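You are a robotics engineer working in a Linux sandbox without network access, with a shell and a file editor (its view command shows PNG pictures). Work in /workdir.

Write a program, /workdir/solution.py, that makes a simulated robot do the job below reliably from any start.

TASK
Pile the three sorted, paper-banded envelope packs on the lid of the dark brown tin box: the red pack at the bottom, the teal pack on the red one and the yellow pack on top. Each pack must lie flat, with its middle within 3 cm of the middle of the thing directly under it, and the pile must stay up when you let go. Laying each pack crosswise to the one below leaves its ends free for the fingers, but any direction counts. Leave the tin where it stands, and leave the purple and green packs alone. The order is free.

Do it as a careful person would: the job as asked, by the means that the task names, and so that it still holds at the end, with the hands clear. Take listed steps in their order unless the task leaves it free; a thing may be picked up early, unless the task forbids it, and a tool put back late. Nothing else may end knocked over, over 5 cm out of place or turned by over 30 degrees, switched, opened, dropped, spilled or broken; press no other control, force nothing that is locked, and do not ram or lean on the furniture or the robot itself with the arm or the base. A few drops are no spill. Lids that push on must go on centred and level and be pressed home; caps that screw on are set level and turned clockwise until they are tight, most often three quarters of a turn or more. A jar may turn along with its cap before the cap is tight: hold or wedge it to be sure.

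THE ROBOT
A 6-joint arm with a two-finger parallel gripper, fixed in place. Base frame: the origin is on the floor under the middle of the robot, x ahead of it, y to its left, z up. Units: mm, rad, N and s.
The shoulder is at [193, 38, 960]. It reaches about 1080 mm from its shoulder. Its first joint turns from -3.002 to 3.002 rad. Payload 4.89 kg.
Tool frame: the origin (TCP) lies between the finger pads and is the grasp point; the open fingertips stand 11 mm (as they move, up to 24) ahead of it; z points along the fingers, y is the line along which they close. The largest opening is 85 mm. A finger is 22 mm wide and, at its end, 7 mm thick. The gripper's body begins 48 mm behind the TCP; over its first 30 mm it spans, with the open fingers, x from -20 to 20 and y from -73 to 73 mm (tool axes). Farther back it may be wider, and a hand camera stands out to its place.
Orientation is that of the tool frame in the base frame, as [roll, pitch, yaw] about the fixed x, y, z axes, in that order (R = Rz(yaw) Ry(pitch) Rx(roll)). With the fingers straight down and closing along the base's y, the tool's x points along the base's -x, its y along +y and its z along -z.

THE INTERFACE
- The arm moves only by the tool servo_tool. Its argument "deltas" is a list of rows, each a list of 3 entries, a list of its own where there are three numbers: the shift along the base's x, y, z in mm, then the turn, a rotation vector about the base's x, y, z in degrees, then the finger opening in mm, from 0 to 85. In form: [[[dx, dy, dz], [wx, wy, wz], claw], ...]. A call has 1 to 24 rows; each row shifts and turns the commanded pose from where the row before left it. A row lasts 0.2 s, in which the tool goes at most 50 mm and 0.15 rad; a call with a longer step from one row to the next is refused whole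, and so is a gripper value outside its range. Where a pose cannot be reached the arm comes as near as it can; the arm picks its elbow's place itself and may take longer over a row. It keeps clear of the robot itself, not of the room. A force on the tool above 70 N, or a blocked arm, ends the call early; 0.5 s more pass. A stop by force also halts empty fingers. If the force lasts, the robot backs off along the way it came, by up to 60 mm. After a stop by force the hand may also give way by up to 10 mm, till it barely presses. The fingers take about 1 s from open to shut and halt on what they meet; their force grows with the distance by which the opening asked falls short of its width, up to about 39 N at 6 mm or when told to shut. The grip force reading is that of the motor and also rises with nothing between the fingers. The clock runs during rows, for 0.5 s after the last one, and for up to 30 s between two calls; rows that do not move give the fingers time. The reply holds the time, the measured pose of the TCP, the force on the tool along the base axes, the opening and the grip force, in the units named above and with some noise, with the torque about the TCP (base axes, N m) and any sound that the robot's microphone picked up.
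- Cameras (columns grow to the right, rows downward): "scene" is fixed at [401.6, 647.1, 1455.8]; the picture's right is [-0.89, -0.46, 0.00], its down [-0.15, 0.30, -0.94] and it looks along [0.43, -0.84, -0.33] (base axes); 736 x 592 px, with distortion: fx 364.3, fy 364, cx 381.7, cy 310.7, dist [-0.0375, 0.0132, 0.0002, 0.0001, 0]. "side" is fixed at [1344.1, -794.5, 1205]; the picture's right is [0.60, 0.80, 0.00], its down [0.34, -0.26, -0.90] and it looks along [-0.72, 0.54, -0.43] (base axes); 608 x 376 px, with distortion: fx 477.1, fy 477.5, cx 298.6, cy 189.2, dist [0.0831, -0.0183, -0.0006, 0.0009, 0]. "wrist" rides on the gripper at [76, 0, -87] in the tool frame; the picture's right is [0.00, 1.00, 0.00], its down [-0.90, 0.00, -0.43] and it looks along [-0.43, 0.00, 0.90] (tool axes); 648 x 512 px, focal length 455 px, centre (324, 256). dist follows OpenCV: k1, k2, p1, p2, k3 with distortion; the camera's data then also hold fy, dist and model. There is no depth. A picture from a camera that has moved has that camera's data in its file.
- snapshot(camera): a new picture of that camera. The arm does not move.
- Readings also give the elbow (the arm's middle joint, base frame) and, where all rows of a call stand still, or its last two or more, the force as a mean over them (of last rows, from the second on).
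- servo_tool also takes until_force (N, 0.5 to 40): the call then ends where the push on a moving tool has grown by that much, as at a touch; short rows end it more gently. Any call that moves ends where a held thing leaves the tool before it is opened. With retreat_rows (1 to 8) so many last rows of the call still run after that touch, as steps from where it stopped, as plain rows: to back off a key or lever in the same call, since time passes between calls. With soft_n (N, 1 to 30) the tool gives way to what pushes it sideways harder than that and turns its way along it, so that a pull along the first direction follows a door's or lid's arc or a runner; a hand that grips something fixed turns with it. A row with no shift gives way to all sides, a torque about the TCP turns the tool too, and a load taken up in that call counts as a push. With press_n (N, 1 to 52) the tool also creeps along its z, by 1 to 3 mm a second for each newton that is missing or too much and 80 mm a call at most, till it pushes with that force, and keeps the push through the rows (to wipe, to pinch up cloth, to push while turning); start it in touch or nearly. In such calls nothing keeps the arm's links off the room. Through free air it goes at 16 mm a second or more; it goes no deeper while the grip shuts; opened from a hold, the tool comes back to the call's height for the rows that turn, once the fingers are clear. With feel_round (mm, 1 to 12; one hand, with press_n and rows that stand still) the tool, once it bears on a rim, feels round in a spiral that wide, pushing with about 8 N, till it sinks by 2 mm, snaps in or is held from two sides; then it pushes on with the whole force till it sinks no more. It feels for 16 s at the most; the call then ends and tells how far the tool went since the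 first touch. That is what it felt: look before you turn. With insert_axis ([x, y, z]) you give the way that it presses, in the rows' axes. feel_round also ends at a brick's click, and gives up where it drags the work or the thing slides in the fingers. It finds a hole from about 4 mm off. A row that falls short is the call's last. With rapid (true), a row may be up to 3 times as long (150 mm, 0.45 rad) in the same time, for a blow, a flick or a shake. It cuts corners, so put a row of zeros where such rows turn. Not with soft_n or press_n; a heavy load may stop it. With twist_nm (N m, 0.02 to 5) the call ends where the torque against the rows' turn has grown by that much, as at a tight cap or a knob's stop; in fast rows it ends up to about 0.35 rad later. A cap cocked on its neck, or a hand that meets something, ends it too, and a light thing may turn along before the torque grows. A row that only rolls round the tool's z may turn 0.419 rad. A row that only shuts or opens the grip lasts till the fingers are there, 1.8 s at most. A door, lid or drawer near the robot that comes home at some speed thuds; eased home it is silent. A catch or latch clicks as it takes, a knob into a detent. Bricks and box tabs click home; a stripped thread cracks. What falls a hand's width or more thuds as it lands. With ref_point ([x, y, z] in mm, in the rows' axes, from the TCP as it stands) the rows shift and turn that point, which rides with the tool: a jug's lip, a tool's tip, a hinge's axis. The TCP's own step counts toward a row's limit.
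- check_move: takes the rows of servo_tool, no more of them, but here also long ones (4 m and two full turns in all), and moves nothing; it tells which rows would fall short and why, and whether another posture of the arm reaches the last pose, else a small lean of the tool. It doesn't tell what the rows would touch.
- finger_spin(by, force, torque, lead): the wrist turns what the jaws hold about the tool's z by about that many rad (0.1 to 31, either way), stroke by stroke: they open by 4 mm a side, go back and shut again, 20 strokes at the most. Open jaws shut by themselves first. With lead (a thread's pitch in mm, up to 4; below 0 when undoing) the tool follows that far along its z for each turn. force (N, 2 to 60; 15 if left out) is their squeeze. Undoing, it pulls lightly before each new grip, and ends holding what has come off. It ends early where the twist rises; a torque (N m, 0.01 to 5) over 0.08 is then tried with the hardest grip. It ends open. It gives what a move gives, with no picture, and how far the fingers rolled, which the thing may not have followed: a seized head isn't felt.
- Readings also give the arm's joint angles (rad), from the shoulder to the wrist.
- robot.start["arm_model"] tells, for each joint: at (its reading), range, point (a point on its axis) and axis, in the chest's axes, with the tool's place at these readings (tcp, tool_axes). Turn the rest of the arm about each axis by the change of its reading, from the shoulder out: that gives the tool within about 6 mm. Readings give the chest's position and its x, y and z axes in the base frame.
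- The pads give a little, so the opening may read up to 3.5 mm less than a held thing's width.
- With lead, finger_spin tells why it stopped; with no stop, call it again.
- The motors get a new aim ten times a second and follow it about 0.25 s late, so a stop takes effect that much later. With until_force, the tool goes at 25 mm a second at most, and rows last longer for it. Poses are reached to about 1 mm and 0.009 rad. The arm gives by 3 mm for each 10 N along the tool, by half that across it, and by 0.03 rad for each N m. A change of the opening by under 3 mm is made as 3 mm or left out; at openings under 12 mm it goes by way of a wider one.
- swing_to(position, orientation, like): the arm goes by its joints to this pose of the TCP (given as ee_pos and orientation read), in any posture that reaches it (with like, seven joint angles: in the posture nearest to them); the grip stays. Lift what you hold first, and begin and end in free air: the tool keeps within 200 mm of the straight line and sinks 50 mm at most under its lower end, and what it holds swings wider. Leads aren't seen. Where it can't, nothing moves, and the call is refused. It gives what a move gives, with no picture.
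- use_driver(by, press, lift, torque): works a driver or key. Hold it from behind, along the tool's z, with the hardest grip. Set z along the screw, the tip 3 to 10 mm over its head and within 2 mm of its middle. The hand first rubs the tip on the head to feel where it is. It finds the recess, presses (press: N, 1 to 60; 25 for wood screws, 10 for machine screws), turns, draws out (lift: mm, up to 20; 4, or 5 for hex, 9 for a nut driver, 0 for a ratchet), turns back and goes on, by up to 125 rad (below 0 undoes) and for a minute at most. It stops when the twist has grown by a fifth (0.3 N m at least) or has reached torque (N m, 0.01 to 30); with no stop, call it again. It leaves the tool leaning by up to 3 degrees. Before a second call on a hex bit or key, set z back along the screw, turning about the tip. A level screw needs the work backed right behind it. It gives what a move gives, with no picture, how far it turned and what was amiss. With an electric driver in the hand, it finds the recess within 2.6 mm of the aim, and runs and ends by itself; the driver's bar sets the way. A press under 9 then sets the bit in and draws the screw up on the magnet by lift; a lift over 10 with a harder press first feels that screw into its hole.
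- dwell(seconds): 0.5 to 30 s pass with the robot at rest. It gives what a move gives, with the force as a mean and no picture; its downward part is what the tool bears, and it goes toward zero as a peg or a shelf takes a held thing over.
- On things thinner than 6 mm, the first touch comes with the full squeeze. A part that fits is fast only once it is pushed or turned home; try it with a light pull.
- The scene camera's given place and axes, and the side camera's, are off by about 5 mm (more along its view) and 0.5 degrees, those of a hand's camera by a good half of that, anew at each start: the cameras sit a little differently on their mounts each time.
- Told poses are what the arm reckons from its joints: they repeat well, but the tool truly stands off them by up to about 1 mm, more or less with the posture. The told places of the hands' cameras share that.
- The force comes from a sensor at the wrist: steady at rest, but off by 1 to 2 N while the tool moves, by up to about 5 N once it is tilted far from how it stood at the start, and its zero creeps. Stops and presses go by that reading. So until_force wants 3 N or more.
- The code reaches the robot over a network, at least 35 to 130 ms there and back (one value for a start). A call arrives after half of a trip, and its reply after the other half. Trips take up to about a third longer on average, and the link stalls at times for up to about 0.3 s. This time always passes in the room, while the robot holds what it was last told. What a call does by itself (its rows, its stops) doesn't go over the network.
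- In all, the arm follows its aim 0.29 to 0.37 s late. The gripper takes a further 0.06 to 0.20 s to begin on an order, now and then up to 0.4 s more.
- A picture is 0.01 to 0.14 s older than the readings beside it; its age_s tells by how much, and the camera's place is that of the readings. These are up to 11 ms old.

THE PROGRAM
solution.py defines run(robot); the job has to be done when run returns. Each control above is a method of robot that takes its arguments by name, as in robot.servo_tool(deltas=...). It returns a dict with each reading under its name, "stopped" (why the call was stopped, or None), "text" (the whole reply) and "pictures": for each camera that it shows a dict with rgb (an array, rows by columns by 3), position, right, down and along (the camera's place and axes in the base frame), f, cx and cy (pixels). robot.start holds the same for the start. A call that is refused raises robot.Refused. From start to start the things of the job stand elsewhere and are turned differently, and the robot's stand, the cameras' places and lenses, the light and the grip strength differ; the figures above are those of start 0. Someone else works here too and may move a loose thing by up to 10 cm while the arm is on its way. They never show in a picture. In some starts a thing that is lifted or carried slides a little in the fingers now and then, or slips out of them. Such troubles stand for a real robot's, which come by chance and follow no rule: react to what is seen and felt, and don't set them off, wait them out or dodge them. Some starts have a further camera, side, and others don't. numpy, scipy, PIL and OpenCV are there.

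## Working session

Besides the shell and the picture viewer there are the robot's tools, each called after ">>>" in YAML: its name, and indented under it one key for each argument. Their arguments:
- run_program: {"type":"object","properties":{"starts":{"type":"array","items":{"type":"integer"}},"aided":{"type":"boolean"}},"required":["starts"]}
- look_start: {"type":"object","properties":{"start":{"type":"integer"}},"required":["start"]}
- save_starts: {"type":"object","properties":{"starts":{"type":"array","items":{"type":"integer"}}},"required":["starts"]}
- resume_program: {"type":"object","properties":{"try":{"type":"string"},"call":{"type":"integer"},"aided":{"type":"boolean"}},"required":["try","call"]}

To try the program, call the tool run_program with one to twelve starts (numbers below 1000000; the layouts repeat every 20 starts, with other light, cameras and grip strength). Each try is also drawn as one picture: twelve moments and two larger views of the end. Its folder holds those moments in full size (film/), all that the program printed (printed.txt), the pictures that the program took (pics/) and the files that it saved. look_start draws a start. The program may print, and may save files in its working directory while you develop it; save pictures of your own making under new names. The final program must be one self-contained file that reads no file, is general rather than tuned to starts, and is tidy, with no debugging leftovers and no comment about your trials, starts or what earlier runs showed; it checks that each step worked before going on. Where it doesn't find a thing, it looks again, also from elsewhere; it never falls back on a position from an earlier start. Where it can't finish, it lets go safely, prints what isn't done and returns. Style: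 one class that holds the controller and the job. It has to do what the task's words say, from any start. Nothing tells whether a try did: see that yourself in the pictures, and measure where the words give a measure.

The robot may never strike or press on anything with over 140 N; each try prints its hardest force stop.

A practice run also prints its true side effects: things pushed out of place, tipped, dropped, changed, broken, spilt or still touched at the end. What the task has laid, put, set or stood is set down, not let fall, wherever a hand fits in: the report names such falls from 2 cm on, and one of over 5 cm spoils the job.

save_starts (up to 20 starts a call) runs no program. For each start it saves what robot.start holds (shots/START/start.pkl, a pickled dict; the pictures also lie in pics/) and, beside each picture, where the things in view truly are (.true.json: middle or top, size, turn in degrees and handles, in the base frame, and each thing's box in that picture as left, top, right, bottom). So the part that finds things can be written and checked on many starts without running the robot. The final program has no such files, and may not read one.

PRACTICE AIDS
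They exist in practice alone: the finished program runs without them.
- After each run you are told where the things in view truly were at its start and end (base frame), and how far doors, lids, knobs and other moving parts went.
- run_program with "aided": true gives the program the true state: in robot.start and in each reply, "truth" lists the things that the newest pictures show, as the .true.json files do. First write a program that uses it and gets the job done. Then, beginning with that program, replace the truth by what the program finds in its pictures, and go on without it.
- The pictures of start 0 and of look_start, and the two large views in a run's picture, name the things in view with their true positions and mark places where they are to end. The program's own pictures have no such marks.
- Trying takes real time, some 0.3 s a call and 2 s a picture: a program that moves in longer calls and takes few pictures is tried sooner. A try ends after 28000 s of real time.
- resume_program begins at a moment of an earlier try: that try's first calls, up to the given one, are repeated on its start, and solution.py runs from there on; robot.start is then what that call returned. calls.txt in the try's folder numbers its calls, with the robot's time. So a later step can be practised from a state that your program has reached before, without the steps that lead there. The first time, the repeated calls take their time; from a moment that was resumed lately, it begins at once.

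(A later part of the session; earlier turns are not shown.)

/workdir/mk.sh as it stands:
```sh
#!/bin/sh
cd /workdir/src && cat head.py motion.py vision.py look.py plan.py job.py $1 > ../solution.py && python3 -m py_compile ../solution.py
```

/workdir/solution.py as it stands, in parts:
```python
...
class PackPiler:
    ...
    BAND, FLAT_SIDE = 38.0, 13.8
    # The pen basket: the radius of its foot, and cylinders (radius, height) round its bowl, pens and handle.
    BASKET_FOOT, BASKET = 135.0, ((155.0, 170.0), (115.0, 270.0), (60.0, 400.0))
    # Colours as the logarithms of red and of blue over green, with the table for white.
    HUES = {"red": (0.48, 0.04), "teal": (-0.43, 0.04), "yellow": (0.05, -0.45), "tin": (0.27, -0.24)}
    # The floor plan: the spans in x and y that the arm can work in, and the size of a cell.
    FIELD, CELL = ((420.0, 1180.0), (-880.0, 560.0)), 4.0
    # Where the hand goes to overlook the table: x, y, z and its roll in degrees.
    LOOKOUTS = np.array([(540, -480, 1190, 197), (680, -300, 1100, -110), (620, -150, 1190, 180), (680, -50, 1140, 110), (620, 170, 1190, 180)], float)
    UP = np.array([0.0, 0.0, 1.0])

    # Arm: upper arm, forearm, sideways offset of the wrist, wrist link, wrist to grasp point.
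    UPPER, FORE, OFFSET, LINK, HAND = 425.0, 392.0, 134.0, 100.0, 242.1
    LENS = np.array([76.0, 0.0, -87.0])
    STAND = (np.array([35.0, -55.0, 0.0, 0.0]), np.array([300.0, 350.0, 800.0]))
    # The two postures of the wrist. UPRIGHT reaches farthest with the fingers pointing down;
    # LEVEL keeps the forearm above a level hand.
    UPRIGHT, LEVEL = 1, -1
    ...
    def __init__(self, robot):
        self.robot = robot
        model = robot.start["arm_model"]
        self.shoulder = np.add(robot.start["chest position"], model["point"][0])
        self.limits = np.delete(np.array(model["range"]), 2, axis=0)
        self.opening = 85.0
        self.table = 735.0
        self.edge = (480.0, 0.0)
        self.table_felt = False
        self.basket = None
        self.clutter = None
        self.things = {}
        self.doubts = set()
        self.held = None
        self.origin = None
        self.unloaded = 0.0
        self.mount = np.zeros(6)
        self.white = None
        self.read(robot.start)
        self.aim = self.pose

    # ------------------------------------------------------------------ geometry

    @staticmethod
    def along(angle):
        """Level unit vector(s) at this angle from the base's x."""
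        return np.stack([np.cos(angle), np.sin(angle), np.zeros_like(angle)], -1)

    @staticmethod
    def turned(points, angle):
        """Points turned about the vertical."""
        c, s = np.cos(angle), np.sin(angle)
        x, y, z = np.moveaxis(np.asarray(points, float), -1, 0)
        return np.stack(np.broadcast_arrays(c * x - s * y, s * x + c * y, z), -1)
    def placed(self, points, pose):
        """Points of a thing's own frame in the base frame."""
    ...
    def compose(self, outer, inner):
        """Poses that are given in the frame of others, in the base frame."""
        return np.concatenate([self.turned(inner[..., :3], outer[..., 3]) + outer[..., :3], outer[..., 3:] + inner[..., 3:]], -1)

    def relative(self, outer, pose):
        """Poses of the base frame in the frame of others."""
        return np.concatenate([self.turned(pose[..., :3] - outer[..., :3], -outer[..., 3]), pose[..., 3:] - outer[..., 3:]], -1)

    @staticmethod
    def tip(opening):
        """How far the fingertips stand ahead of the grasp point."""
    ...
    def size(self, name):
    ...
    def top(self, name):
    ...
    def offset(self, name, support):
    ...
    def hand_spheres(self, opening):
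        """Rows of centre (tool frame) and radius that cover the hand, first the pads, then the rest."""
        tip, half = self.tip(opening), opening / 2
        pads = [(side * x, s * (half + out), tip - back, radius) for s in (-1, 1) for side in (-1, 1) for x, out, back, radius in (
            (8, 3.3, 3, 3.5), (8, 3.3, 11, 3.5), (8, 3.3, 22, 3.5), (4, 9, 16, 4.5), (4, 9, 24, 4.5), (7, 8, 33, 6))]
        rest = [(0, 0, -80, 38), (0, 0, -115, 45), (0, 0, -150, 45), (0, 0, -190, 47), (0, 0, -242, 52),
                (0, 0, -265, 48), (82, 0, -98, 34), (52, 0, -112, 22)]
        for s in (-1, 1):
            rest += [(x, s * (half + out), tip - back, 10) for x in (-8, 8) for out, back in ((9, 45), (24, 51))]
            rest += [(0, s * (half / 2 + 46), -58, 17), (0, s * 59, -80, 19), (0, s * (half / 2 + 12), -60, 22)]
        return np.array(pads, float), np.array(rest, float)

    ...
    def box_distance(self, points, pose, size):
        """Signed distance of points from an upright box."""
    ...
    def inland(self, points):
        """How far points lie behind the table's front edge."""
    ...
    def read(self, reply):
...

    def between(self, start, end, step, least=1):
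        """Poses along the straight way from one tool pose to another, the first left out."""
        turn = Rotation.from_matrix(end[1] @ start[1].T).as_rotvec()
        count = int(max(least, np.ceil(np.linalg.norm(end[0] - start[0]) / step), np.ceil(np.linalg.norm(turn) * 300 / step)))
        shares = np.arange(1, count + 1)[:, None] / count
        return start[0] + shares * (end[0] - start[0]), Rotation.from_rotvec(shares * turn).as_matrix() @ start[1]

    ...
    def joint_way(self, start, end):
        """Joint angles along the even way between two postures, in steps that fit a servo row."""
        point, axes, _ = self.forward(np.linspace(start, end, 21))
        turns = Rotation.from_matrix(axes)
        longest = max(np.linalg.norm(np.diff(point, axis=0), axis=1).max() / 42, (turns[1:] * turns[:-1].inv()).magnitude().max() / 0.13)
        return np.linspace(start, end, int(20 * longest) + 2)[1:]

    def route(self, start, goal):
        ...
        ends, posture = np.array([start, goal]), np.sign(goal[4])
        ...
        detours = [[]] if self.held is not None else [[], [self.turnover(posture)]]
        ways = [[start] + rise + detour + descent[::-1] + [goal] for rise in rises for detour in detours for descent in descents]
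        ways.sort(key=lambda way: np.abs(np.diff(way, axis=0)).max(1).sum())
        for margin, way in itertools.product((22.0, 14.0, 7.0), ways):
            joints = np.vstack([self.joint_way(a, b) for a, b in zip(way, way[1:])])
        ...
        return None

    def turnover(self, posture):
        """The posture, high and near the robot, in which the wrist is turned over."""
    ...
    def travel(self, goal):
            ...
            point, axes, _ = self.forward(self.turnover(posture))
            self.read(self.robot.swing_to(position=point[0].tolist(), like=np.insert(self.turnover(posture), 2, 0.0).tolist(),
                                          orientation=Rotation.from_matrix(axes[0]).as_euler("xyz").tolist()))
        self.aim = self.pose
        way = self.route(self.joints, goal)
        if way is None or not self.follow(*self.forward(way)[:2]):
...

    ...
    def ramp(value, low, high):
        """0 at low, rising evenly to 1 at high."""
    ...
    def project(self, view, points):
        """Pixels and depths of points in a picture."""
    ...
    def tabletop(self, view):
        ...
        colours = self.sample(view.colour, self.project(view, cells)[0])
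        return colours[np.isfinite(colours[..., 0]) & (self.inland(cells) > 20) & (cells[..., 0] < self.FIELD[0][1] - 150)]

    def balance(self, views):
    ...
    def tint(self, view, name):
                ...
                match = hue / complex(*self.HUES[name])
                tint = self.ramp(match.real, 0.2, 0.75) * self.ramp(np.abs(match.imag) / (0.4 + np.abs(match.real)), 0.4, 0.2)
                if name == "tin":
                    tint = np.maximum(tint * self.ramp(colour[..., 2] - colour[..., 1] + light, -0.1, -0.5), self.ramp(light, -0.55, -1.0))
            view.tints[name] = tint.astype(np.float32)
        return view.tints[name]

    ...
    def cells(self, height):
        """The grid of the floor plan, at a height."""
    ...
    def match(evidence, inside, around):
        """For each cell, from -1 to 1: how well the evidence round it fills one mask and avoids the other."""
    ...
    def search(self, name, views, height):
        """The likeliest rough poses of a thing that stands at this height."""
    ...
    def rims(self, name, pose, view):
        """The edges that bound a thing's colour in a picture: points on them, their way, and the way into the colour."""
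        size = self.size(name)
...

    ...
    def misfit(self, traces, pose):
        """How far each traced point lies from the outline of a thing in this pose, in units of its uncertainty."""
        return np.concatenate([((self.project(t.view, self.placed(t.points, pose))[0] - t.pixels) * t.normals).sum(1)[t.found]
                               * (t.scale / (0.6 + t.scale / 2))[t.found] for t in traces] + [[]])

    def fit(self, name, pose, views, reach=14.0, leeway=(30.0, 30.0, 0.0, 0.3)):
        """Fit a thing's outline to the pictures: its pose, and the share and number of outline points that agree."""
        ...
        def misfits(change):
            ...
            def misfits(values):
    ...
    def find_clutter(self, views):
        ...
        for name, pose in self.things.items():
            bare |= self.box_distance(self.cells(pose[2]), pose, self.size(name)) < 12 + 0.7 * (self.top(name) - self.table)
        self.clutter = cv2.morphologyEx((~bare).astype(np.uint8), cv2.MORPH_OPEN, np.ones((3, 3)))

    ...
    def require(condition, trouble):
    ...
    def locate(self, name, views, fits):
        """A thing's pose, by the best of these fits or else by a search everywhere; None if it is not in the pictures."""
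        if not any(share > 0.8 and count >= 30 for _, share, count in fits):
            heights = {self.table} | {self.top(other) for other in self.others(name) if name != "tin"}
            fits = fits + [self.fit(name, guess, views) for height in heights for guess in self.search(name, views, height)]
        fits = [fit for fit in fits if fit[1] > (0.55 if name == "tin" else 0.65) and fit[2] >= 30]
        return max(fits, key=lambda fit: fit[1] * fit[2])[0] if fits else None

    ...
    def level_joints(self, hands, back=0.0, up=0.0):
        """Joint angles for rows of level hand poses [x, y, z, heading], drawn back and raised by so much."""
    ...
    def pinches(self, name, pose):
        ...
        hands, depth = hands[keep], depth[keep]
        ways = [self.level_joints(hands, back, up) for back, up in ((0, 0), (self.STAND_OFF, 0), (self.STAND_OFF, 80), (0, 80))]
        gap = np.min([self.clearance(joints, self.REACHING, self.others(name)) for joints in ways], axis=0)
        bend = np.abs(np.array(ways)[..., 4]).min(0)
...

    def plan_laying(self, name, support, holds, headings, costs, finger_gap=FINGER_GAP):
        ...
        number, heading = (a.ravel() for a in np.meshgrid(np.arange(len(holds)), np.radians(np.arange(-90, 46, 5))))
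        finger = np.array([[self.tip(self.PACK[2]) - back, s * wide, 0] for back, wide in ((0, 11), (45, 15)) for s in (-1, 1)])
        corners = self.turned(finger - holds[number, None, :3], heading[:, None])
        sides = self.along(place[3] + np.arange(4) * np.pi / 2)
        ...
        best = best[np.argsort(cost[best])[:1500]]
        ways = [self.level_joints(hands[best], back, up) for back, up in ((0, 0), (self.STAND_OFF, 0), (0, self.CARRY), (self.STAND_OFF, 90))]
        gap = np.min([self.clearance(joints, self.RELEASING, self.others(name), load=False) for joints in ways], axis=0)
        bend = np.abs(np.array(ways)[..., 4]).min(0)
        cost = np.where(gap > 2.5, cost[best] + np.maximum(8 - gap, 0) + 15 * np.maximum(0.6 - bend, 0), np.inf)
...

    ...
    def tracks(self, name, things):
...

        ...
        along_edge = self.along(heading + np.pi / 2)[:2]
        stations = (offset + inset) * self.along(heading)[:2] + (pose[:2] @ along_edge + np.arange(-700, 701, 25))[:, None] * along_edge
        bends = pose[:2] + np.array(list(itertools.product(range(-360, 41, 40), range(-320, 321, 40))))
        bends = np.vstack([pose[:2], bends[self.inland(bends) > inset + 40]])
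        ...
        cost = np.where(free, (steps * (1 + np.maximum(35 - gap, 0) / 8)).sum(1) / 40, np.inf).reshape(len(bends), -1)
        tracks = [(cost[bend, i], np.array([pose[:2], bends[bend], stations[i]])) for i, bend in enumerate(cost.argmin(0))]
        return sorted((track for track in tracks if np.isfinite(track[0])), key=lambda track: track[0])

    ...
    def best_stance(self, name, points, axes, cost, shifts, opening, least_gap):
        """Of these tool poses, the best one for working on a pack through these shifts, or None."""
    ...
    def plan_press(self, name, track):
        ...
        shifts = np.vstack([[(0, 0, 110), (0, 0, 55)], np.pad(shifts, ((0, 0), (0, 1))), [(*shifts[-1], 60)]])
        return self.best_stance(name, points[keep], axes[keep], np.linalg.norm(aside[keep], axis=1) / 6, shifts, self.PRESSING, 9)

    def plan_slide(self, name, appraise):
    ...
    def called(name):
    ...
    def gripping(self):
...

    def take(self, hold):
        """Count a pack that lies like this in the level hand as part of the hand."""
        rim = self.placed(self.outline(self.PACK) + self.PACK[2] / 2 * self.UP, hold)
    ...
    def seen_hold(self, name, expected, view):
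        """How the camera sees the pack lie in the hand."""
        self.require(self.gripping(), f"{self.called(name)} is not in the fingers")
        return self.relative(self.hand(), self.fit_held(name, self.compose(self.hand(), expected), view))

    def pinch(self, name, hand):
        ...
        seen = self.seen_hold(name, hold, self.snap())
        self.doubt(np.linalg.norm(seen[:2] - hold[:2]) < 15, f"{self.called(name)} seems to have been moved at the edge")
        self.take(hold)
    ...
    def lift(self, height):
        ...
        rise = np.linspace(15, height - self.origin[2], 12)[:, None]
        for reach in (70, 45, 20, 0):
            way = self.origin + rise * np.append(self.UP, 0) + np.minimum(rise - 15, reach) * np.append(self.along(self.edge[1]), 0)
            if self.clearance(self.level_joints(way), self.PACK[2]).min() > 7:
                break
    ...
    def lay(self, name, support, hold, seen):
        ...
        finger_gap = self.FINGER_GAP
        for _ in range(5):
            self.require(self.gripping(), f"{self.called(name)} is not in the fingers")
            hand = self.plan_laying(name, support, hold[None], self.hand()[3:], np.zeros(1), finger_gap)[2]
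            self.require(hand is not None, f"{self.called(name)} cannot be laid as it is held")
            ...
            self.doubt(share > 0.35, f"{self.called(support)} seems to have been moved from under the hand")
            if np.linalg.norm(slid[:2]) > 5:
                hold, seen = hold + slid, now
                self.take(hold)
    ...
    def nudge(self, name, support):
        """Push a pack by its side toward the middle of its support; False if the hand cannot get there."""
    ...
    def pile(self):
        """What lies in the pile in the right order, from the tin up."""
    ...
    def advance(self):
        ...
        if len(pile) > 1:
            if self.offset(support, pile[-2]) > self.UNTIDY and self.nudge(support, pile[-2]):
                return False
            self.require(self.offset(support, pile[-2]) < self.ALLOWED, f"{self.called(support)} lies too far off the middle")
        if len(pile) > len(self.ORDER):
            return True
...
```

```bash
cd /workdir && cat > edit_tidy.py <<'EOF'
def sub(f, *pairs):
    p = f"src/{f}.py"; s = open(p).read()
    for a, b in pairs:
        assert s.count(a) == 1, (f, a, s.count(a))
        s = s.replace(a, b)
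    open(p, "w").write(s)

sub("head",
("""(680, -300, 1100, -110), (620, -150, 1190, 180), (680, -50, 1140, 110), (620, 170, 1190, 180)], float)""",
 """(680, -300, 1100, -110), (620, -150, 1190, 180),
                         (680, -50, 1140, 110), (620, 170, 1190, 180)], float)"""),
("""        self.table = 735.0
        self.edge = (480.0, 0.0)
""", """        # The table's height and front edge (distance, heading): guesses for the first look, which measures both.
        self.table = 735.0
        self.edge = (480.0, 0.0)
"""),
("""        self.held = None
        self.origin = None
        self.unloaded = 0.0
        self.mount = np.zeros(6)
""", """        # The pack in the hand, as spheres in the tool frame, and the hand's pose where it was pinched.
        self.held = None
        self.origin = None
        self.unloaded = 0.0
        # How the wrist camera is shifted and turned against its told place.
        self.mount = np.zeros(6)
"""))

sub("motion",
("""        return np.concatenate([self.turned(inner[..., :3], outer[..., 3]) + outer[..., :3], outer[..., 3:] + inner[..., 3:]], -1)
""", """        place = self.turned(inner[..., :3], outer[..., 3]) + outer[..., :3]
        return np.concatenate([place, outer[..., 3:] + inner[..., 3:]], -1)
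"""),
("""        return np.concatenate([self.turned(pose[..., :3] - outer[..., :3], -outer[..., 3]), pose[..., 3:] - outer[..., 3:]], -1)
""", """        place = self.turned(pose[..., :3] - outer[..., :3], -outer[..., 3])
        return np.concatenate([place, pose[..., 3:] - outer[..., 3:]], -1)
"""),
("""        pads = [(side * x, s * (half + out), tip - back, radius) for s in (-1, 1) for side in (-1, 1) for x, out, back, radius in (
            (8, 3.3, 3, 3.5), (8, 3.3, 11, 3.5), (8, 3.3, 22, 3.5), (4, 9, 16, 4.5), (4, 9, 24, 4.5), (7, 8, 33, 6))]
""", """        pad = ((8, 3.3, 3, 3.5), (8, 3.3, 11, 3.5), (8, 3.3, 22, 3.5), (4, 9, 16, 4.5), (4, 9, 24, 4.5), (7, 8, 33, 6))
        pads = [(side * x, s * (half + out), tip - back, radius)
                for s in (-1, 1) for side in (-1, 1) for x, out, back, radius in pad]
"""),
("""    def between(self, start, end, step, least=1):
""", """    @staticmethod
    def between(start, end, step):
"""),
("""        count = int(max(least, np.ceil(np.linalg.norm(end[0] - start[0]) / step), np.ceil(np.linalg.norm(turn) * 300 / step)))
""", """        length = max(np.linalg.norm(end[0] - start[0]), 300 * np.linalg.norm(turn))
        count = max(1, int(np.ceil(length / step)))
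"""),
("""        longest = max(np.linalg.norm(np.diff(point, axis=0), axis=1).max() / 42, (turns[1:] * turns[:-1].inv()).magnitude().max() / 0.13)
""", """        longest = max(np.linalg.norm(np.diff(point, axis=0), axis=1).max() / 42,
                      (turns[1:] * turns[:-1].inv()).magnitude().max() / 0.13)
"""),
("""        ways = [[start] + rise + detour + descent[::-1] + [goal] for rise in rises for detour in detours for descent in descents]
""", """        ways = [[start] + rise + detour + descent[::-1] + [goal]
                for rise, detour, descent in itertools.product(rises, detours, descents)]
"""),
("""            self.read(self.robot.swing_to(position=point[0].tolist(), like=np.insert(self.turnover(posture), 2, 0.0).tolist(),
                                          orientation=Rotation.from_matrix(axes[0]).as_euler("xyz").tolist()))
""", """            self.read(self.robot.swing_to(position=point[0].tolist(),
                                          orientation=Rotation.from_matrix(axes[0]).as_euler("xyz").tolist(),
                                          like=np.insert(self.turnover(posture), 2, 0.0).tolist()))
"""))

sub("vision",
("""        return colours[np.isfinite(colours[..., 0]) & (self.inland(cells) > 20) & (cells[..., 0] < self.FIELD[0][1] - 150)]
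""", """        front = (self.inland(cells) > 20) & (cells[..., 0] < self.FIELD[0][1] - 150)
        return colours[front & np.isfinite(colours[..., 0])]
"""),
("""                tint = self.ramp(match.real, 0.2, 0.75) * self.ramp(np.abs(match.imag) / (0.4 + np.abs(match.real)), 0.4, 0.2)
""", """                astray = np.abs(match.imag) / (0.4 + np.abs(match.real))
                tint = self.ramp(match.real, 0.2, 0.75) * self.ramp(astray, 0.4, 0.2)
"""),
("""                    tint = np.maximum(tint * self.ramp(colour[..., 2] - colour[..., 1] + light, -0.1, -0.5), self.ramp(light, -0.55, -1.0))
""", """                    tint = np.maximum(tint * self.ramp(hue.imag + light, -0.1, -0.5), self.ramp(light, -0.55, -1.0))
"""),
("""The edges that bound a thing's colour in a picture: points on them, their way, and the way into the colour.""",
 """The edges that bound a thing's colour in a picture: points on them, their way and the way inward."""),
("""        return np.concatenate([((self.project(t.view, self.placed(t.points, pose))[0] - t.pixels) * t.normals).sum(1)[t.found]
                               * (t.scale / (0.6 + t.scale / 2))[t.found] for t in traces] + [[]])
""", """        misfits = [np.zeros(0)]
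        for trace in traces:
            miss = self.project(trace.view, self.placed(trace.points, pose))[0] - trace.pixels
            misfits.append(((miss * trace.normals).sum(1) * trace.scale / (0.6 + trace.scale / 2))[trace.found])
        return np.concatenate(misfits)
"""),
("""            bare |= self.box_distance(self.cells(pose[2]), pose, self.size(name)) < 12 + 0.7 * (self.top(name) - self.table)
""", """            shade = 12 + 0.7 * (self.top(name) - self.table)
            bare |= self.box_distance(self.cells(pose[2]), pose, self.size(name)) < shade
"""))

sub("look",
("""A thing's pose, by the best of these fits or else by a search everywhere; None if it is not in the pictures.""",
 """A thing's pose, by the best of these fits or else by a search everywhere; None if it is not seen."""),
("""            fits = fits + [self.fit(name, guess, views) for height in heights for guess in self.search(name, views, height)]
""", """            guesses = [guess for height in heights for guess in self.search(name, views, height)]
            fits = fits + [self.fit(name, guess, views) for guess in guesses]
"""))

sub("plan",
("""        ways = [self.level_joints(hands, back, up) for back, up in ((0, 0), (self.STAND_OFF, 0), (self.STAND_OFF, 80), (0, 80))]
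""", """        ways = [self.level_joints(hands, back, up) for back in (0, self.STAND_OFF) for up in (0, 80)]
"""),
("""        finger = np.array([[self.tip(self.PACK[2]) - back, s * wide, 0] for back, wide in ((0, 11), (45, 15)) for s in (-1, 1)])
""", """        finger = np.array([[0, -11, 0], [0, 11, 0], [-45, -15, 0], [-45, 15, 0]]) + [self.tip(self.PACK[2]), 0, 0]
"""),
("""        ways = [self.level_joints(hands[best], back, up) for back, up in ((0, 0), (self.STAND_OFF, 0), (0, self.CARRY), (self.STAND_OFF, 90))]
""", """        ways = [self.level_joints(hands[best], back, up)
                for back, up in ((0, 0), (self.STAND_OFF, 0), (0, self.CARRY), (self.STAND_OFF, 90))]
"""),
("""        stations = (offset + inset) * self.along(heading)[:2] + (pose[:2] @ along_edge + np.arange(-700, 701, 25))[:, None] * along_edge
""", """        spread = pose[:2] @ along_edge + np.arange(-700, 701, 25)
        stations = (offset + inset) * self.along(heading)[:2] + spread[:, None] * along_edge
"""),
("""        tracks = [(cost[bend, i], np.array([pose[:2], bends[bend], stations[i]])) for i, bend in enumerate(cost.argmin(0))]
""", """        tracks = [(cost[bend, station], np.array([pose[:2], bends[bend], stations[station]]))
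                  for station, bend in enumerate(cost.argmin(0))]
"""),
("""        return self.best_stance(name, points[keep], axes[keep], np.linalg.norm(aside[keep], axis=1) / 6, shifts, self.PRESSING, 9)
""", """        cost = np.linalg.norm(aside[keep], axis=1) / 6
        return self.best_stance(name, points[keep], axes[keep], cost, shifts, self.PRESSING, 9)
"""))

sub("job",
("""f"{self.called(name)} seems to have been moved at the edge")""", """f"{self.called(name)} seems to have moved at the edge")"""),
("""        for reach in (70, 45, 20, 0):
            way = self.origin + rise * np.append(self.UP, 0) + np.minimum(rise - 15, reach) * np.append(self.along(self.edge[1]), 0)
""", """        upward, inward = np.append(self.UP, 0), np.append(self.along(self.edge[1]), 0)
        for reach in (70, 45, 20, 0):
            way = self.origin + rise * upward + np.minimum(rise - 15, reach) * inward
"""),
("""        for _ in range(5):
            self.require(self.gripping(), f"{self.called(name)} is not in the fingers")
            hand = self.plan_laying""", """        for attempt in range(5):
            self.check_grip(name)
            hand = self.plan_laying"""),
("""            self.require(self.gripping(), f"{self.called(name)} is not in the fingers")
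            self.require(arrived,""", """            self.check_grip(name)
            self.require(arrived,"""),
("""            self.require(self.gripping(), f"{self.called(name)} is not in the fingers")
            self.require(touched,""", """            self.check_grip(name)
            self.require(touched,"""),
("""        self.require(self.gripping(), f"{self.called(name)} is not in the fingers")
        return self.relative(""", """        self.check_grip(name)
        return self.relative("""),
("""    def take(self, hold):
""", """    def check_grip(self, name):
        self.require(self.gripping(), f"{self.called(name)} is not in the fingers")

    def take(self, hold):
"""),
("""            if np.linalg.norm(slid[:2]) > 5:
""", """            # The background can blur the pack's ends, so each further correction needs a plainer slip.
            if np.linalg.norm(slid[:2]) > 5 + 4 * attempt:
"""),
("""            if self.offset(support, pile[-2]) > self.UNTIDY and self.nudge(support, pile[-2]):
                return False
            self.require(self.offset(support, pile[-2]) < self.ALLOWED, f"{self.called(support)} lies too far off the middle")
""", """            offset = self.offset(support, pile[-2])
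            if offset > self.UNTIDY and self.nudge(support, pile[-2]):
                return False
            self.require(offset < self.ALLOWED, f"{self.called(support)} lies too far off the middle")
"""))
EOF
python3 edit_tidy.py && ./mk.sh && awk 'length>120{print FILENAME":"NR": "length}' solution.py; wc -l solution.py; grep -n "least=" solution.py; tail -8 solution.py; cat t8.py | head -40; cat t28.py
```

```text
1158 solution.py
                print(f"Looking again: {trouble}.")
                with contextlib.suppress(self.robot.Refused):
                    self.back_off()
        self.report()


def run(robot):
    PackPiler(robot).run()
from off import *
import sys,off
np.set_printoptions(precision=0,suppress=True,linewidth=220)
ALL=('head','motion','vision','look','plan','job')
EDGE={i:548. for i in (3,10,12,14,18)}
for s in eval(sys.argv[1]):
    b=make(s,ALL); b.things=truth(s); b.edge=(EDGE.get(s,597.),0.); b.basket=np.array([b.edge[0]+395,276. if s in (1,11,14) else 232.])
    c=b.cells(735.); b.clutter=((np.linalg.norm(c[...,:2]-b.basket,axis=-1)<135)|(c[...,0]>1090)|(c[...,1]<-800)|(c[...,1]>480)).astype('u1')
    sup='tin'; print('LAYOUT',s,'tin',b.things['tin'][:2],round(np.degrees(b.things['tin'][3])))
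    for n in b.ORDER:
        t0=time.time(); plan=b.plan_slide(n,lambda p:b.plan_transfer(n,p,sup)[0])
        if plan is None: print('  ',n,'NO PLAN',b.things[n][:2],len(b.tracks(n,b.others(n)))); break
        tr,pt,ax=plan; b.things[n][:2]=tr[-1]; cost,hand=b.plan_transfer(n,b.things[n],sup)
        hold=b.relative(hand,b.things[n]); c2,_,lay=b.plan_laying(n,sup,hold[None],hand[3:],np.zeros(1))
        tipl=b.relative(b.things[n],np.append(hand[:3]+24*b.along(hand[3]),0))[:2]
        b.opening=70; b.held=None; r0=b.route(b.inverse(np.array([700,-300,1065.]),b.frame(0,0,np.pi),1)[0],b.inverse(pt+[0,0,110],ax,1)[0]) is not None or 'NOROUTE0'
        b.opening=44; r1=b.route(b.turnover(-1),b.level_joints(hand,55)[0]) is not None or 'NOROUTE1'
        keep=b.things.pop(n); b.take(hold); b.opening=0; up=hand.copy(); up[2]=lay[2]+42; r2=b.route(b.level_joints(up)[0],b.level_joints(lay,0,42)[0]) is not None or 'NOROUTE2'
        b.held=None; b.things[n]=b.compose(lay,hold); b.opening=85; r3=b.route(b.level_joints(lay,55,90)[0],b.turnover(-1)) is not None or 'NOROUTE3'
        if not all(r is True for r in (r0,r1,r2,r3)): print('   !!!',r0,r1,r2,r3)
        gap=b.clearance(b.level_joints(lay),25,b.others(n))[0]
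        b.things[n]=b.compose(lay,hold)
        print('  ',n,*tr,'tilt %.0f'%np.degrees(np.arccos(-ax[2,2])),'| pinch h %.0f'%np.degrees(hand[3]),'tip',tipl,'cost %.1f'%cost,'| lay h %.0f'%np.degrees(lay[3]),'rel yaw %.0f'%np.degrees((b.things[n][3]-b.things[sup][3]+np.pi/2)%np.pi-np.pi/2),'off %.1f gap %.1f'%(b.offset(n,sup),gap),'t %.1f'%(time.time()-t0)); sup=n
# replay every survey of dev runs with the present code
from off import *
import sys,re,glob
for run in sys.argv[1:]:
    L=open(f'runs/{run}/log.txt').read().splitlines(); F=sorted(glob.glob(f'runs/{run}/state_*_survey.pkl')); idx=[i for i,l in enumerate(L) if l.startswith('>> survey')]
    out=[]
    for f,i in list(zip(F,idx))[1:5]:
        ks=[]
        for l in L[i+1:]:
            if '< survey' in l: break
            m=re.search(r'pic(\d+)',l)
            if m: ks.append(int(m.group(1)))
        V=[shot(run,k) for k in ks]; T=V[-1][0].T; V=[v for _,v in V]; b=state(f); before=dict(b.things); t=time.time()
        for name in sorted(b.ORDER, key=lambda pack: -before[pack][2] if pack in before else -np.inf) + ["tin"]: b.refind(name,V,before)
        out.append([round(float(np.linalg.norm(b.things[n][:3]-T[n][:3]))) if n in b.things else None for n in ('tin',)+b.ORDER])
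    print(run,out)
```

```bash
cd /workdir && cp solution.py base_019.py && grep -n -i -E "truth|pickle|open\(|debug|trial|aided" solution.py; echo checked
```

```text
checked
```

>>> run_program:
  starts: [308,309,310,311,312,313,314,315,316,317,318,319]
  aided: false

```text
start 308: the program ran to its end; ended at 362 s after 195 calls; force stops 0; side effects: none; picture: runs/019_start308/film.png
truly, at the start (base frame, mm): envelope pack middle [795.0, -145.0, 743.0], turned 0.0 degrees; sealed keepsake tin middle [729.0, -352.0, 782.0], turned 32.0 degrees; envelope pack middle [672.0, -582.0, 743.0], turned 0.0 degrees; envelope pack middle [686.0, 66.0, 743.0], turned 0.0 degrees
truly, at the end (base frame, mm): envelope pack middle [725.0, -342.0, 838.0], turned 9.0 degrees; sealed keepsake tin middle [729.0, -352.0, 782.0], turned 32.0 degrees; envelope pack middle [724.0, -331.0, 854.0], turned -42.0 degrees; envelope pack middle [734.0, -322.0, 870.0], turned -90.0 degrees
truly, parts that move: turning tool caddy basket turns from 0 (shut) to 360 (open) degrees: -0 at the start, -0 to -0 on the way, -0 at the end
Done: the red pack lies 10 mm from the middle of the tin.
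Done: the teal pack lies 10 mm from the middle of the red pack.
Done: the yellow pack lies 13 mm from the middle of the teal pack.

start 309: the program ran to its end; ended at 346 s after 200 calls; force stops 0; side effects: none; picture: runs/019_start309/film.png
truly, at the start (base frame, mm): envelope pack middle [866.0, -35.0, 743.0], turned 0.0 degrees; sealed keepsake tin middle [723.0, -242.0, 782.0], turned -40.0 degrees; envelope pack middle [770.0, -439.0, 743.0], turned 0.0 degrees; envelope pack middle [723.0, 204.0, 743.0], turned 0.0 degrees
truly, at the end (base frame, mm): envelope pack middle [719.0, -247.0, 838.0], turned 21.0 degrees; sealed keepsake tin middle [723.0, -242.0, 782.0], turned -40.0 degrees; envelope pack middle [718.0, -239.0, 854.0], turned -20.0 degrees; envelope pack middle [722.0, -230.0, 870.0], turned -78.0 degrees
truly, parts that move: turning tool caddy basket turns from 0 (shut) to 360 (open) degrees: -0 at the start, -0 to -0 on the way, -0 at the end
Done: the red pack lies 7 mm from the middle of the tin.
Done: the teal pack lies 8 mm from the middle of the red pack.
Done: the yellow pack lies 10 mm from the middle of the teal pack.

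start 310: the program ran to its end; ended at 361 s after 192 calls; force stops 0; side effects: none; picture: runs/019_start310/film.png
truly, at the start (base frame, mm): envelope pack middle [772.0, -51.0, 743.0], turned 0.0 degrees; sealed keepsake tin middle [879.0, -245.0, 782.0], turned -170.0 degrees; envelope pack middle [700.0, -311.0, 743.0], turned 0.0 degrees; envelope pack middle [691.0, 205.0, 743.0], turned 0.0 degrees; black caddy cup middle [937.0, 197.0, 827.0], turned -90.0 degrees; felt pen middle [935.0, 282.0, 860.0], turned -90.0 degrees; felt pen middle [944.0, 334.0, 860.0], turned -91.0 degrees; felt pen middle [987.0, 272.0, 860.0], turned -91.0 degrees
truly, at the end (base frame, mm): envelope pack middle [882.0, -253.0, 838.0], turned 57.0 degrees; sealed keepsake tin middle [879.0, -245.0, 782.0], turned -170.0 degrees; envelope pack middle [871.0, -246.0, 854.0], turned 30.0 degrees; envelope pack middle [865.0, -240.0, 870.0], turned -35.0 degrees
truly, parts that move: turning tool caddy basket turns from 0 (shut) to 360 (open) degrees: -0 at the start, -0 to -0 on the way, -0 at the end
Done: the red pack lies 9 mm from the middle of the tin.
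Done: the teal pack lies 13 mm from the middle of the red pack.
Done: the yellow pack lies 9 mm from the middle of the teal pack.

start 311: the program ran to its end; ended at 351 s after 204 calls; force stops 0; side effects: none; picture: runs/019_start311/film.png
truly, at the start (base frame, mm): envelope pack middle [705.0, -49.0, 743.0], turned 0.0 degrees; sealed keepsake tin middle [825.0, -246.0, 782.0], turned -160.0 degrees; envelope pack middle [949.0, -433.0, 743.0], turned 0.0 degrees; envelope pack middle [902.0, 68.0, 743.0], turned 0.0 degrees
truly, at the end (base frame, mm): envelope pack middle [821.0, -237.0, 838.0], turned -82.0 degrees; sealed keepsake tin middle [825.0, -246.0, 782.0], turned -160.0 degrees; envelope pack middle [818.0, -238.0, 854.0], turned 53.0 degrees; envelope pack middle [811.0, -230.0, 870.0], turned 6.0 degrees
truly, parts that move: turning tool caddy basket turns from 0 (shut) to 360 (open) degrees: -0 at the start, -0 to -0 on the way, -0 at the end
Done: the red pack lies 10 mm from the middle of the tin.
Done: the teal pack lies 3 mm from the middle of the red pack.
Done: the yellow pack lies 10 mm from the middle of the teal pack.

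start 312: the program ran to its end; ended at 329 s after 194 calls; force stops 0; side effects: none; picture: runs/019_start312/film.png
truly, at the start (base frame, mm): envelope pack middle [661.0, -192.0, 743.0], turned 0.0 degrees; sealed keepsake tin middle [750.0, -357.0, 782.0], turned 162.0 degrees; envelope pack middle [655.0, -508.0, 743.0], turned 0.0 degrees; envelope pack middle [765.0, 34.0, 743.0], turned 0.0 degrees
truly, at the end (base frame, mm): envelope pack middle [749.0, -362.0, 838.0], turned 28.0 degrees; sealed keepsake tin middle [750.0, -357.0, 782.0], turned 162.0 degrees; envelope pack middle [742.0, -347.0, 854.0], turned 4.0 degrees; envelope pack middle [747.0, -338.0, 870.0], turned -50.0 degrees
truly, parts that move: turning tool caddy basket turns from 0 (shut) to 360 (open) degrees: -0 at the start, -0 to -0 on the way, -0 at the end
Done: the red pack lies 6 mm from the middle of the tin.
Done: the teal pack lies 16 mm from the middle of the red pack.
Done: the yellow pack lies 12 mm from the middle of the teal pack.

start 313: the program ran to its end; ended at 388 s after 220 calls; force stops 0; side effects: none; picture: runs/019_start313/film.png
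truly, at the start (base frame, mm): envelope pack middle [813.0, -266.0, 743.0], turned 0.0 degrees; sealed keepsake tin middle [713.0, -451.0, 782.0], turned 159.0 degrees; envelope pack middle [673.0, -679.0, 743.0], turned 0.0 degrees; envelope pack middle [709.0, -81.0, 743.0], turned 0.0 degrees
truly, at the end (base frame, mm): envelope pack middle [701.0, -460.0, 838.0], turned 24.0 degrees; sealed keepsake tin middle [713.0, -451.0, 782.0], turned 159.0 degrees; envelope pack middle [694.0, -448.0, 854.0], turned 0.0 degrees; envelope pack middle [695.0, -437.0, 870.0], turned -46.0 degrees
truly, parts that move: turning tool caddy basket turns from 0 (shut) to 360 (open) degrees: -0 at the start, -0 to -0 on the way, -0 at the end
Done: the red pack lies 15 mm from the middle of the tin.
Done: the teal pack lies 13 mm from the middle of the red pack.
Done: the yellow pack lies 11 mm from the middle of the teal pack.

start 314: the program ran to its end; ended at 348 s after 207 calls; force stops 0; side effects: none; picture: runs/019_start314/film.png
truly, at the start (base frame, mm): envelope pack middle [662.0, -7.0, 743.0], turned 0.0 degrees; sealed keepsake tin middle [774.0, -161.0, 782.0], turned 24.0 degrees; envelope pack middle [702.0, -317.0, 743.0], turned 0.0 degrees; envelope pack middle [850.0, 98.0, 743.0], turned 0.0 degrees
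truly, at the end (base frame, mm): envelope pack middle [771.0, -156.0, 838.0], turned -87.0 degrees; sealed keepsake tin middle [774.0, -161.0, 782.0], turned 24.0 degrees; envelope pack middle [763.0, -156.0, 854.0], turned 58.0 degrees; envelope pack middle [756.0, -152.0, 870.0], turned 5.0 degrees
truly, parts that move: turning tool caddy basket turns from 0 (shut) to 360 (open) degrees: -0 at the start, -0 to -0 on the way, -0 at the end
Done: the red pack lies 5 mm from the middle of the tin.
Done: the teal pack lies 8 mm from the middle of the red pack.
Done: the yellow pack lies 8 mm from the middle of the teal pack.

start 315: the program ran to its end; ended at 373 s after 201 calls; force stops 0; side effects: none; picture: runs/019_start315/film.png
truly, at the start (base frame, mm): envelope pack middle [796.0, 66.0, 743.0], turned 0.0 degrees; sealed keepsake tin middle [859.0, -91.0, 782.0], turned -77.0 degrees; envelope pack middle [920.0, -383.0, 743.0], turned 0.0 degrees; envelope pack middle [768.0, 234.0, 743.0], turned 0.0 degrees; felt pen middle [935.0, 282.0, 860.0], turned -90.0 degrees; felt pen middle [944.0, 334.0, 860.0], turned -91.0 degrees
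truly, at the end (base frame, mm): envelope pack middle [856.0, -91.0, 838.0], turned 38.0 degrees; sealed keepsake tin middle [859.0, -91.0, 782.0], turned -77.0 degrees; envelope pack middle [845.0, -80.0, 854.0], turned 15.0 degrees; envelope pack middle [843.0, -69.0, 870.0], turned -37.0 degrees; black caddy cup middle [937.0, 197.0, 827.0], turned -90.0 degrees; black caddy cup middle [1043.0, 168.0, 827.0], turned -90.0 degrees; felt pen middle [935.0, 282.0, 860.0], turned -90.0 degrees
truly, parts that move: turning tool caddy basket turns from 0 (shut) to 360 (open) degrees: -0 at the start, -0 to -0 on the way, -0 at the end
Done: the red pack lies 3 mm from the middle of the tin.
Done: the teal pack lies 15 mm from the middle of the red pack.
Done: the yellow pack lies 11 mm from the middle of the teal pack.

start 316: the program ran to its end; ended at 368 s after 203 calls; force stops 0; side effects: none; picture: runs/019_start316/film.png
truly, at the start (base frame, mm): envelope pack middle [828.0, -127.0, 743.0], turned 0.0 degrees; sealed keepsake tin middle [672.0, -399.0, 782.0], turned 127.0 degrees; envelope pack middle [843.0, -506.0, 743.0], turned 0.0 degrees; envelope pack middle [722.0, 7.0, 743.0], turned 0.0 degrees
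truly, at the end (base frame, mm): envelope pack middle [667.0, -402.0, 838.0], turned 8.0 degrees; sealed keepsake tin middle [672.0, -399.0, 782.0], turned 127.0 degrees; envelope pack middle [664.0, -392.0, 854.0], turned -22.0 degrees; envelope pack middle [667.0, -383.0, 870.0], turned -70.0 degrees
truly, parts that move: turning tool caddy basket turns from 0 (shut) to 360 (open) degrees: -0 at the start, -0 to -0 on the way, -0 at the end
Done: the red pack lies 7 mm from the middle of the tin.
Done: the teal pack lies 9 mm from the middle of the red pack.
Done: the yellow pack lies 10 mm from the middle of the teal pack.

start 317: the program ran to its end; ended at 385 s after 223 calls; force stops 0; side effects: none; picture: runs/019_start317/film.png
truly, at the start (base frame, mm): envelope pack middle [724.0, -29.0, 743.0], turned 0.0 degrees; sealed keepsake tin middle [818.0, -186.0, 782.0], turned -32.0 degrees; envelope pack middle [855.0, -350.0, 743.0], turned 0.0 degrees; envelope pack middle [733.0, 251.0, 743.0], turned 0.0 degrees
truly, at the end (base frame, mm): envelope pack middle [815.0, -195.0, 838.0], turned 27.0 degrees; sealed keepsake tin middle [818.0, -186.0, 782.0], turned -32.0 degrees; envelope pack middle [803.0, -182.0, 854.0], turned 60.0 degrees; envelope pack middle [795.0, -179.0, 870.0], turned -2.0 degrees
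truly, parts that move: turning tool caddy basket turns from 0 (shut) to 360 (open) degrees: -0 at the start, -0 to -0 on the way, -0 at the end
Done: the red pack lies 11 mm from the middle of the tin.
Done: the teal pack lies 18 mm from the middle of the red pack.
Done: the yellow pack lies 8 mm from the middle of the teal pack.

start 318: the program ran to its end; ended at 349 s after 196 calls; force stops 0; side effects: none; picture: runs/019_start318/film.png
truly, at the start (base frame, mm): envelope pack middle [663.0, -262.0, 743.0], turned 0.0 degrees; sealed keepsake tin middle [852.0, -370.0, 782.0], turned 110.0 degrees; envelope pack middle [741.0, -527.0, 743.0], turned 0.0 degrees; envelope pack middle [830.0, -154.0, 743.0], turned 0.0 degrees
truly, at the end (base frame, mm): envelope pack middle [850.0, -368.0, 838.0], turned 47.0 degrees; sealed keepsake tin middle [852.0, -370.0, 782.0], turned 110.0 degrees; envelope pack middle [844.0, -360.0, 854.0], turned 15.0 degrees; envelope pack middle [841.0, -350.0, 870.0], turned -28.0 degrees
truly, parts that move: turning tool caddy basket turns from 0 (shut) to 360 (open) degrees: -0 at the start, -0 to -0 on the way, -0 at the end
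Done: the red pack lies 2 mm from the middle of the tin.
Done: the teal pack lies 9 mm from the middle of the red pack.
Done: the yellow pack lies 12 mm from the middle of the teal pack.

start 319: the program ran to its end; ended at 341 s after 194 calls; force stops 0; side effects: none; picture: runs/019_start319/film.png
truly, at the start (base frame, mm): envelope pack middle [711.0, 71.0, 743.0], turned 0.0 degrees; sealed keepsake tin middle [797.0, -145.0, 782.0], turned -28.0 degrees; envelope pack middle [738.0, -292.0, 743.0], turned 0.0 degrees; envelope pack middle [740.0, 339.0, 743.0], turned 0.0 degrees
truly, at the end (base frame, mm): envelope pack middle [790.0, -153.0, 838.0], turned 27.0 degrees; sealed keepsake tin middle [797.0, -145.0, 782.0], turned -28.0 degrees; envelope pack middle [784.0, -144.0, 854.0], turned -5.0 degrees; envelope pack middle [786.0, -138.0, 870.0], turned -57.0 degrees
truly, parts that move: turning tool caddy basket turns from 0 (shut) to 360 (open) degrees: -0 at the start, -0 to -0 on the way, -0 at the end
Done: the red pack lies 12 mm from the middle of the tin.
Done: the teal pack lies 10 mm from the middle of the red pack.
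Done: the yellow pack lies 7 mm from the middle of the teal pack.
```

```bash
cd /workdir && cmp solution.py base_019.py && echo "solution.py unchanged"; ls runs/019_start317; grep -h "Looking again" runs/019_*/printed.txt; python3 - <<'EOF'
import numpy as np
E={308:[(729,-352),(725,-342),(724,-331),(734,-322)],309:[(723,-242),(719,-247),(718,-239),(722,-230)],
310:[(879,-245),(882,-253),(871,-246),(865,-240)],311:[(825,-246),(821,-237),(818,-238),(811,-230)],
312:[(750,-357),(749,-362),(742,-347),(747,-338)],313:[(713,-451),(701,-460),(694,-448),(695,-437)],
314:[(774,-161),(771,-156),(763,-156),(756,-152)],315:[(859,-91),(856,-91),(845,-80),(843,-69)],
316:[(672,-399),(667,-402),(664,-392),(667,-383)],317:[(818,-186),(815,-195),(803,-182),(795,-179)],
318:[(852,-370),(850,-368),(844,-360),(841,-350)],319:[(797,-145),(790,-153),(784,-144),(786,-138)]}
for s,p in E.items(): print(s,np.linalg.norm(np.diff(np.array(p,float),axis=0),axis=1).round(1))
EOF
```

```text
solution.py unchanged
calls.txt
film
film.png
pics
printed.txt
solution.py
308 [10.8 11.  13.5]
309 [6.4 8.1 9.8]
310 [ 8.5 13.   8.5]
311 [ 9.8  3.2 10.6]
312 [ 5.1 16.6 10.3]
313 [15.  13.9 11. ]
314 [5.8 8.  8.1]
315 [ 3.  15.6 11.2]
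316 [ 5.8 10.4  9.5]
317 [ 9.5 17.7  8.5]
318 [ 2.8 10.  10.4]
319 [10.6 10.8  6.3]
```

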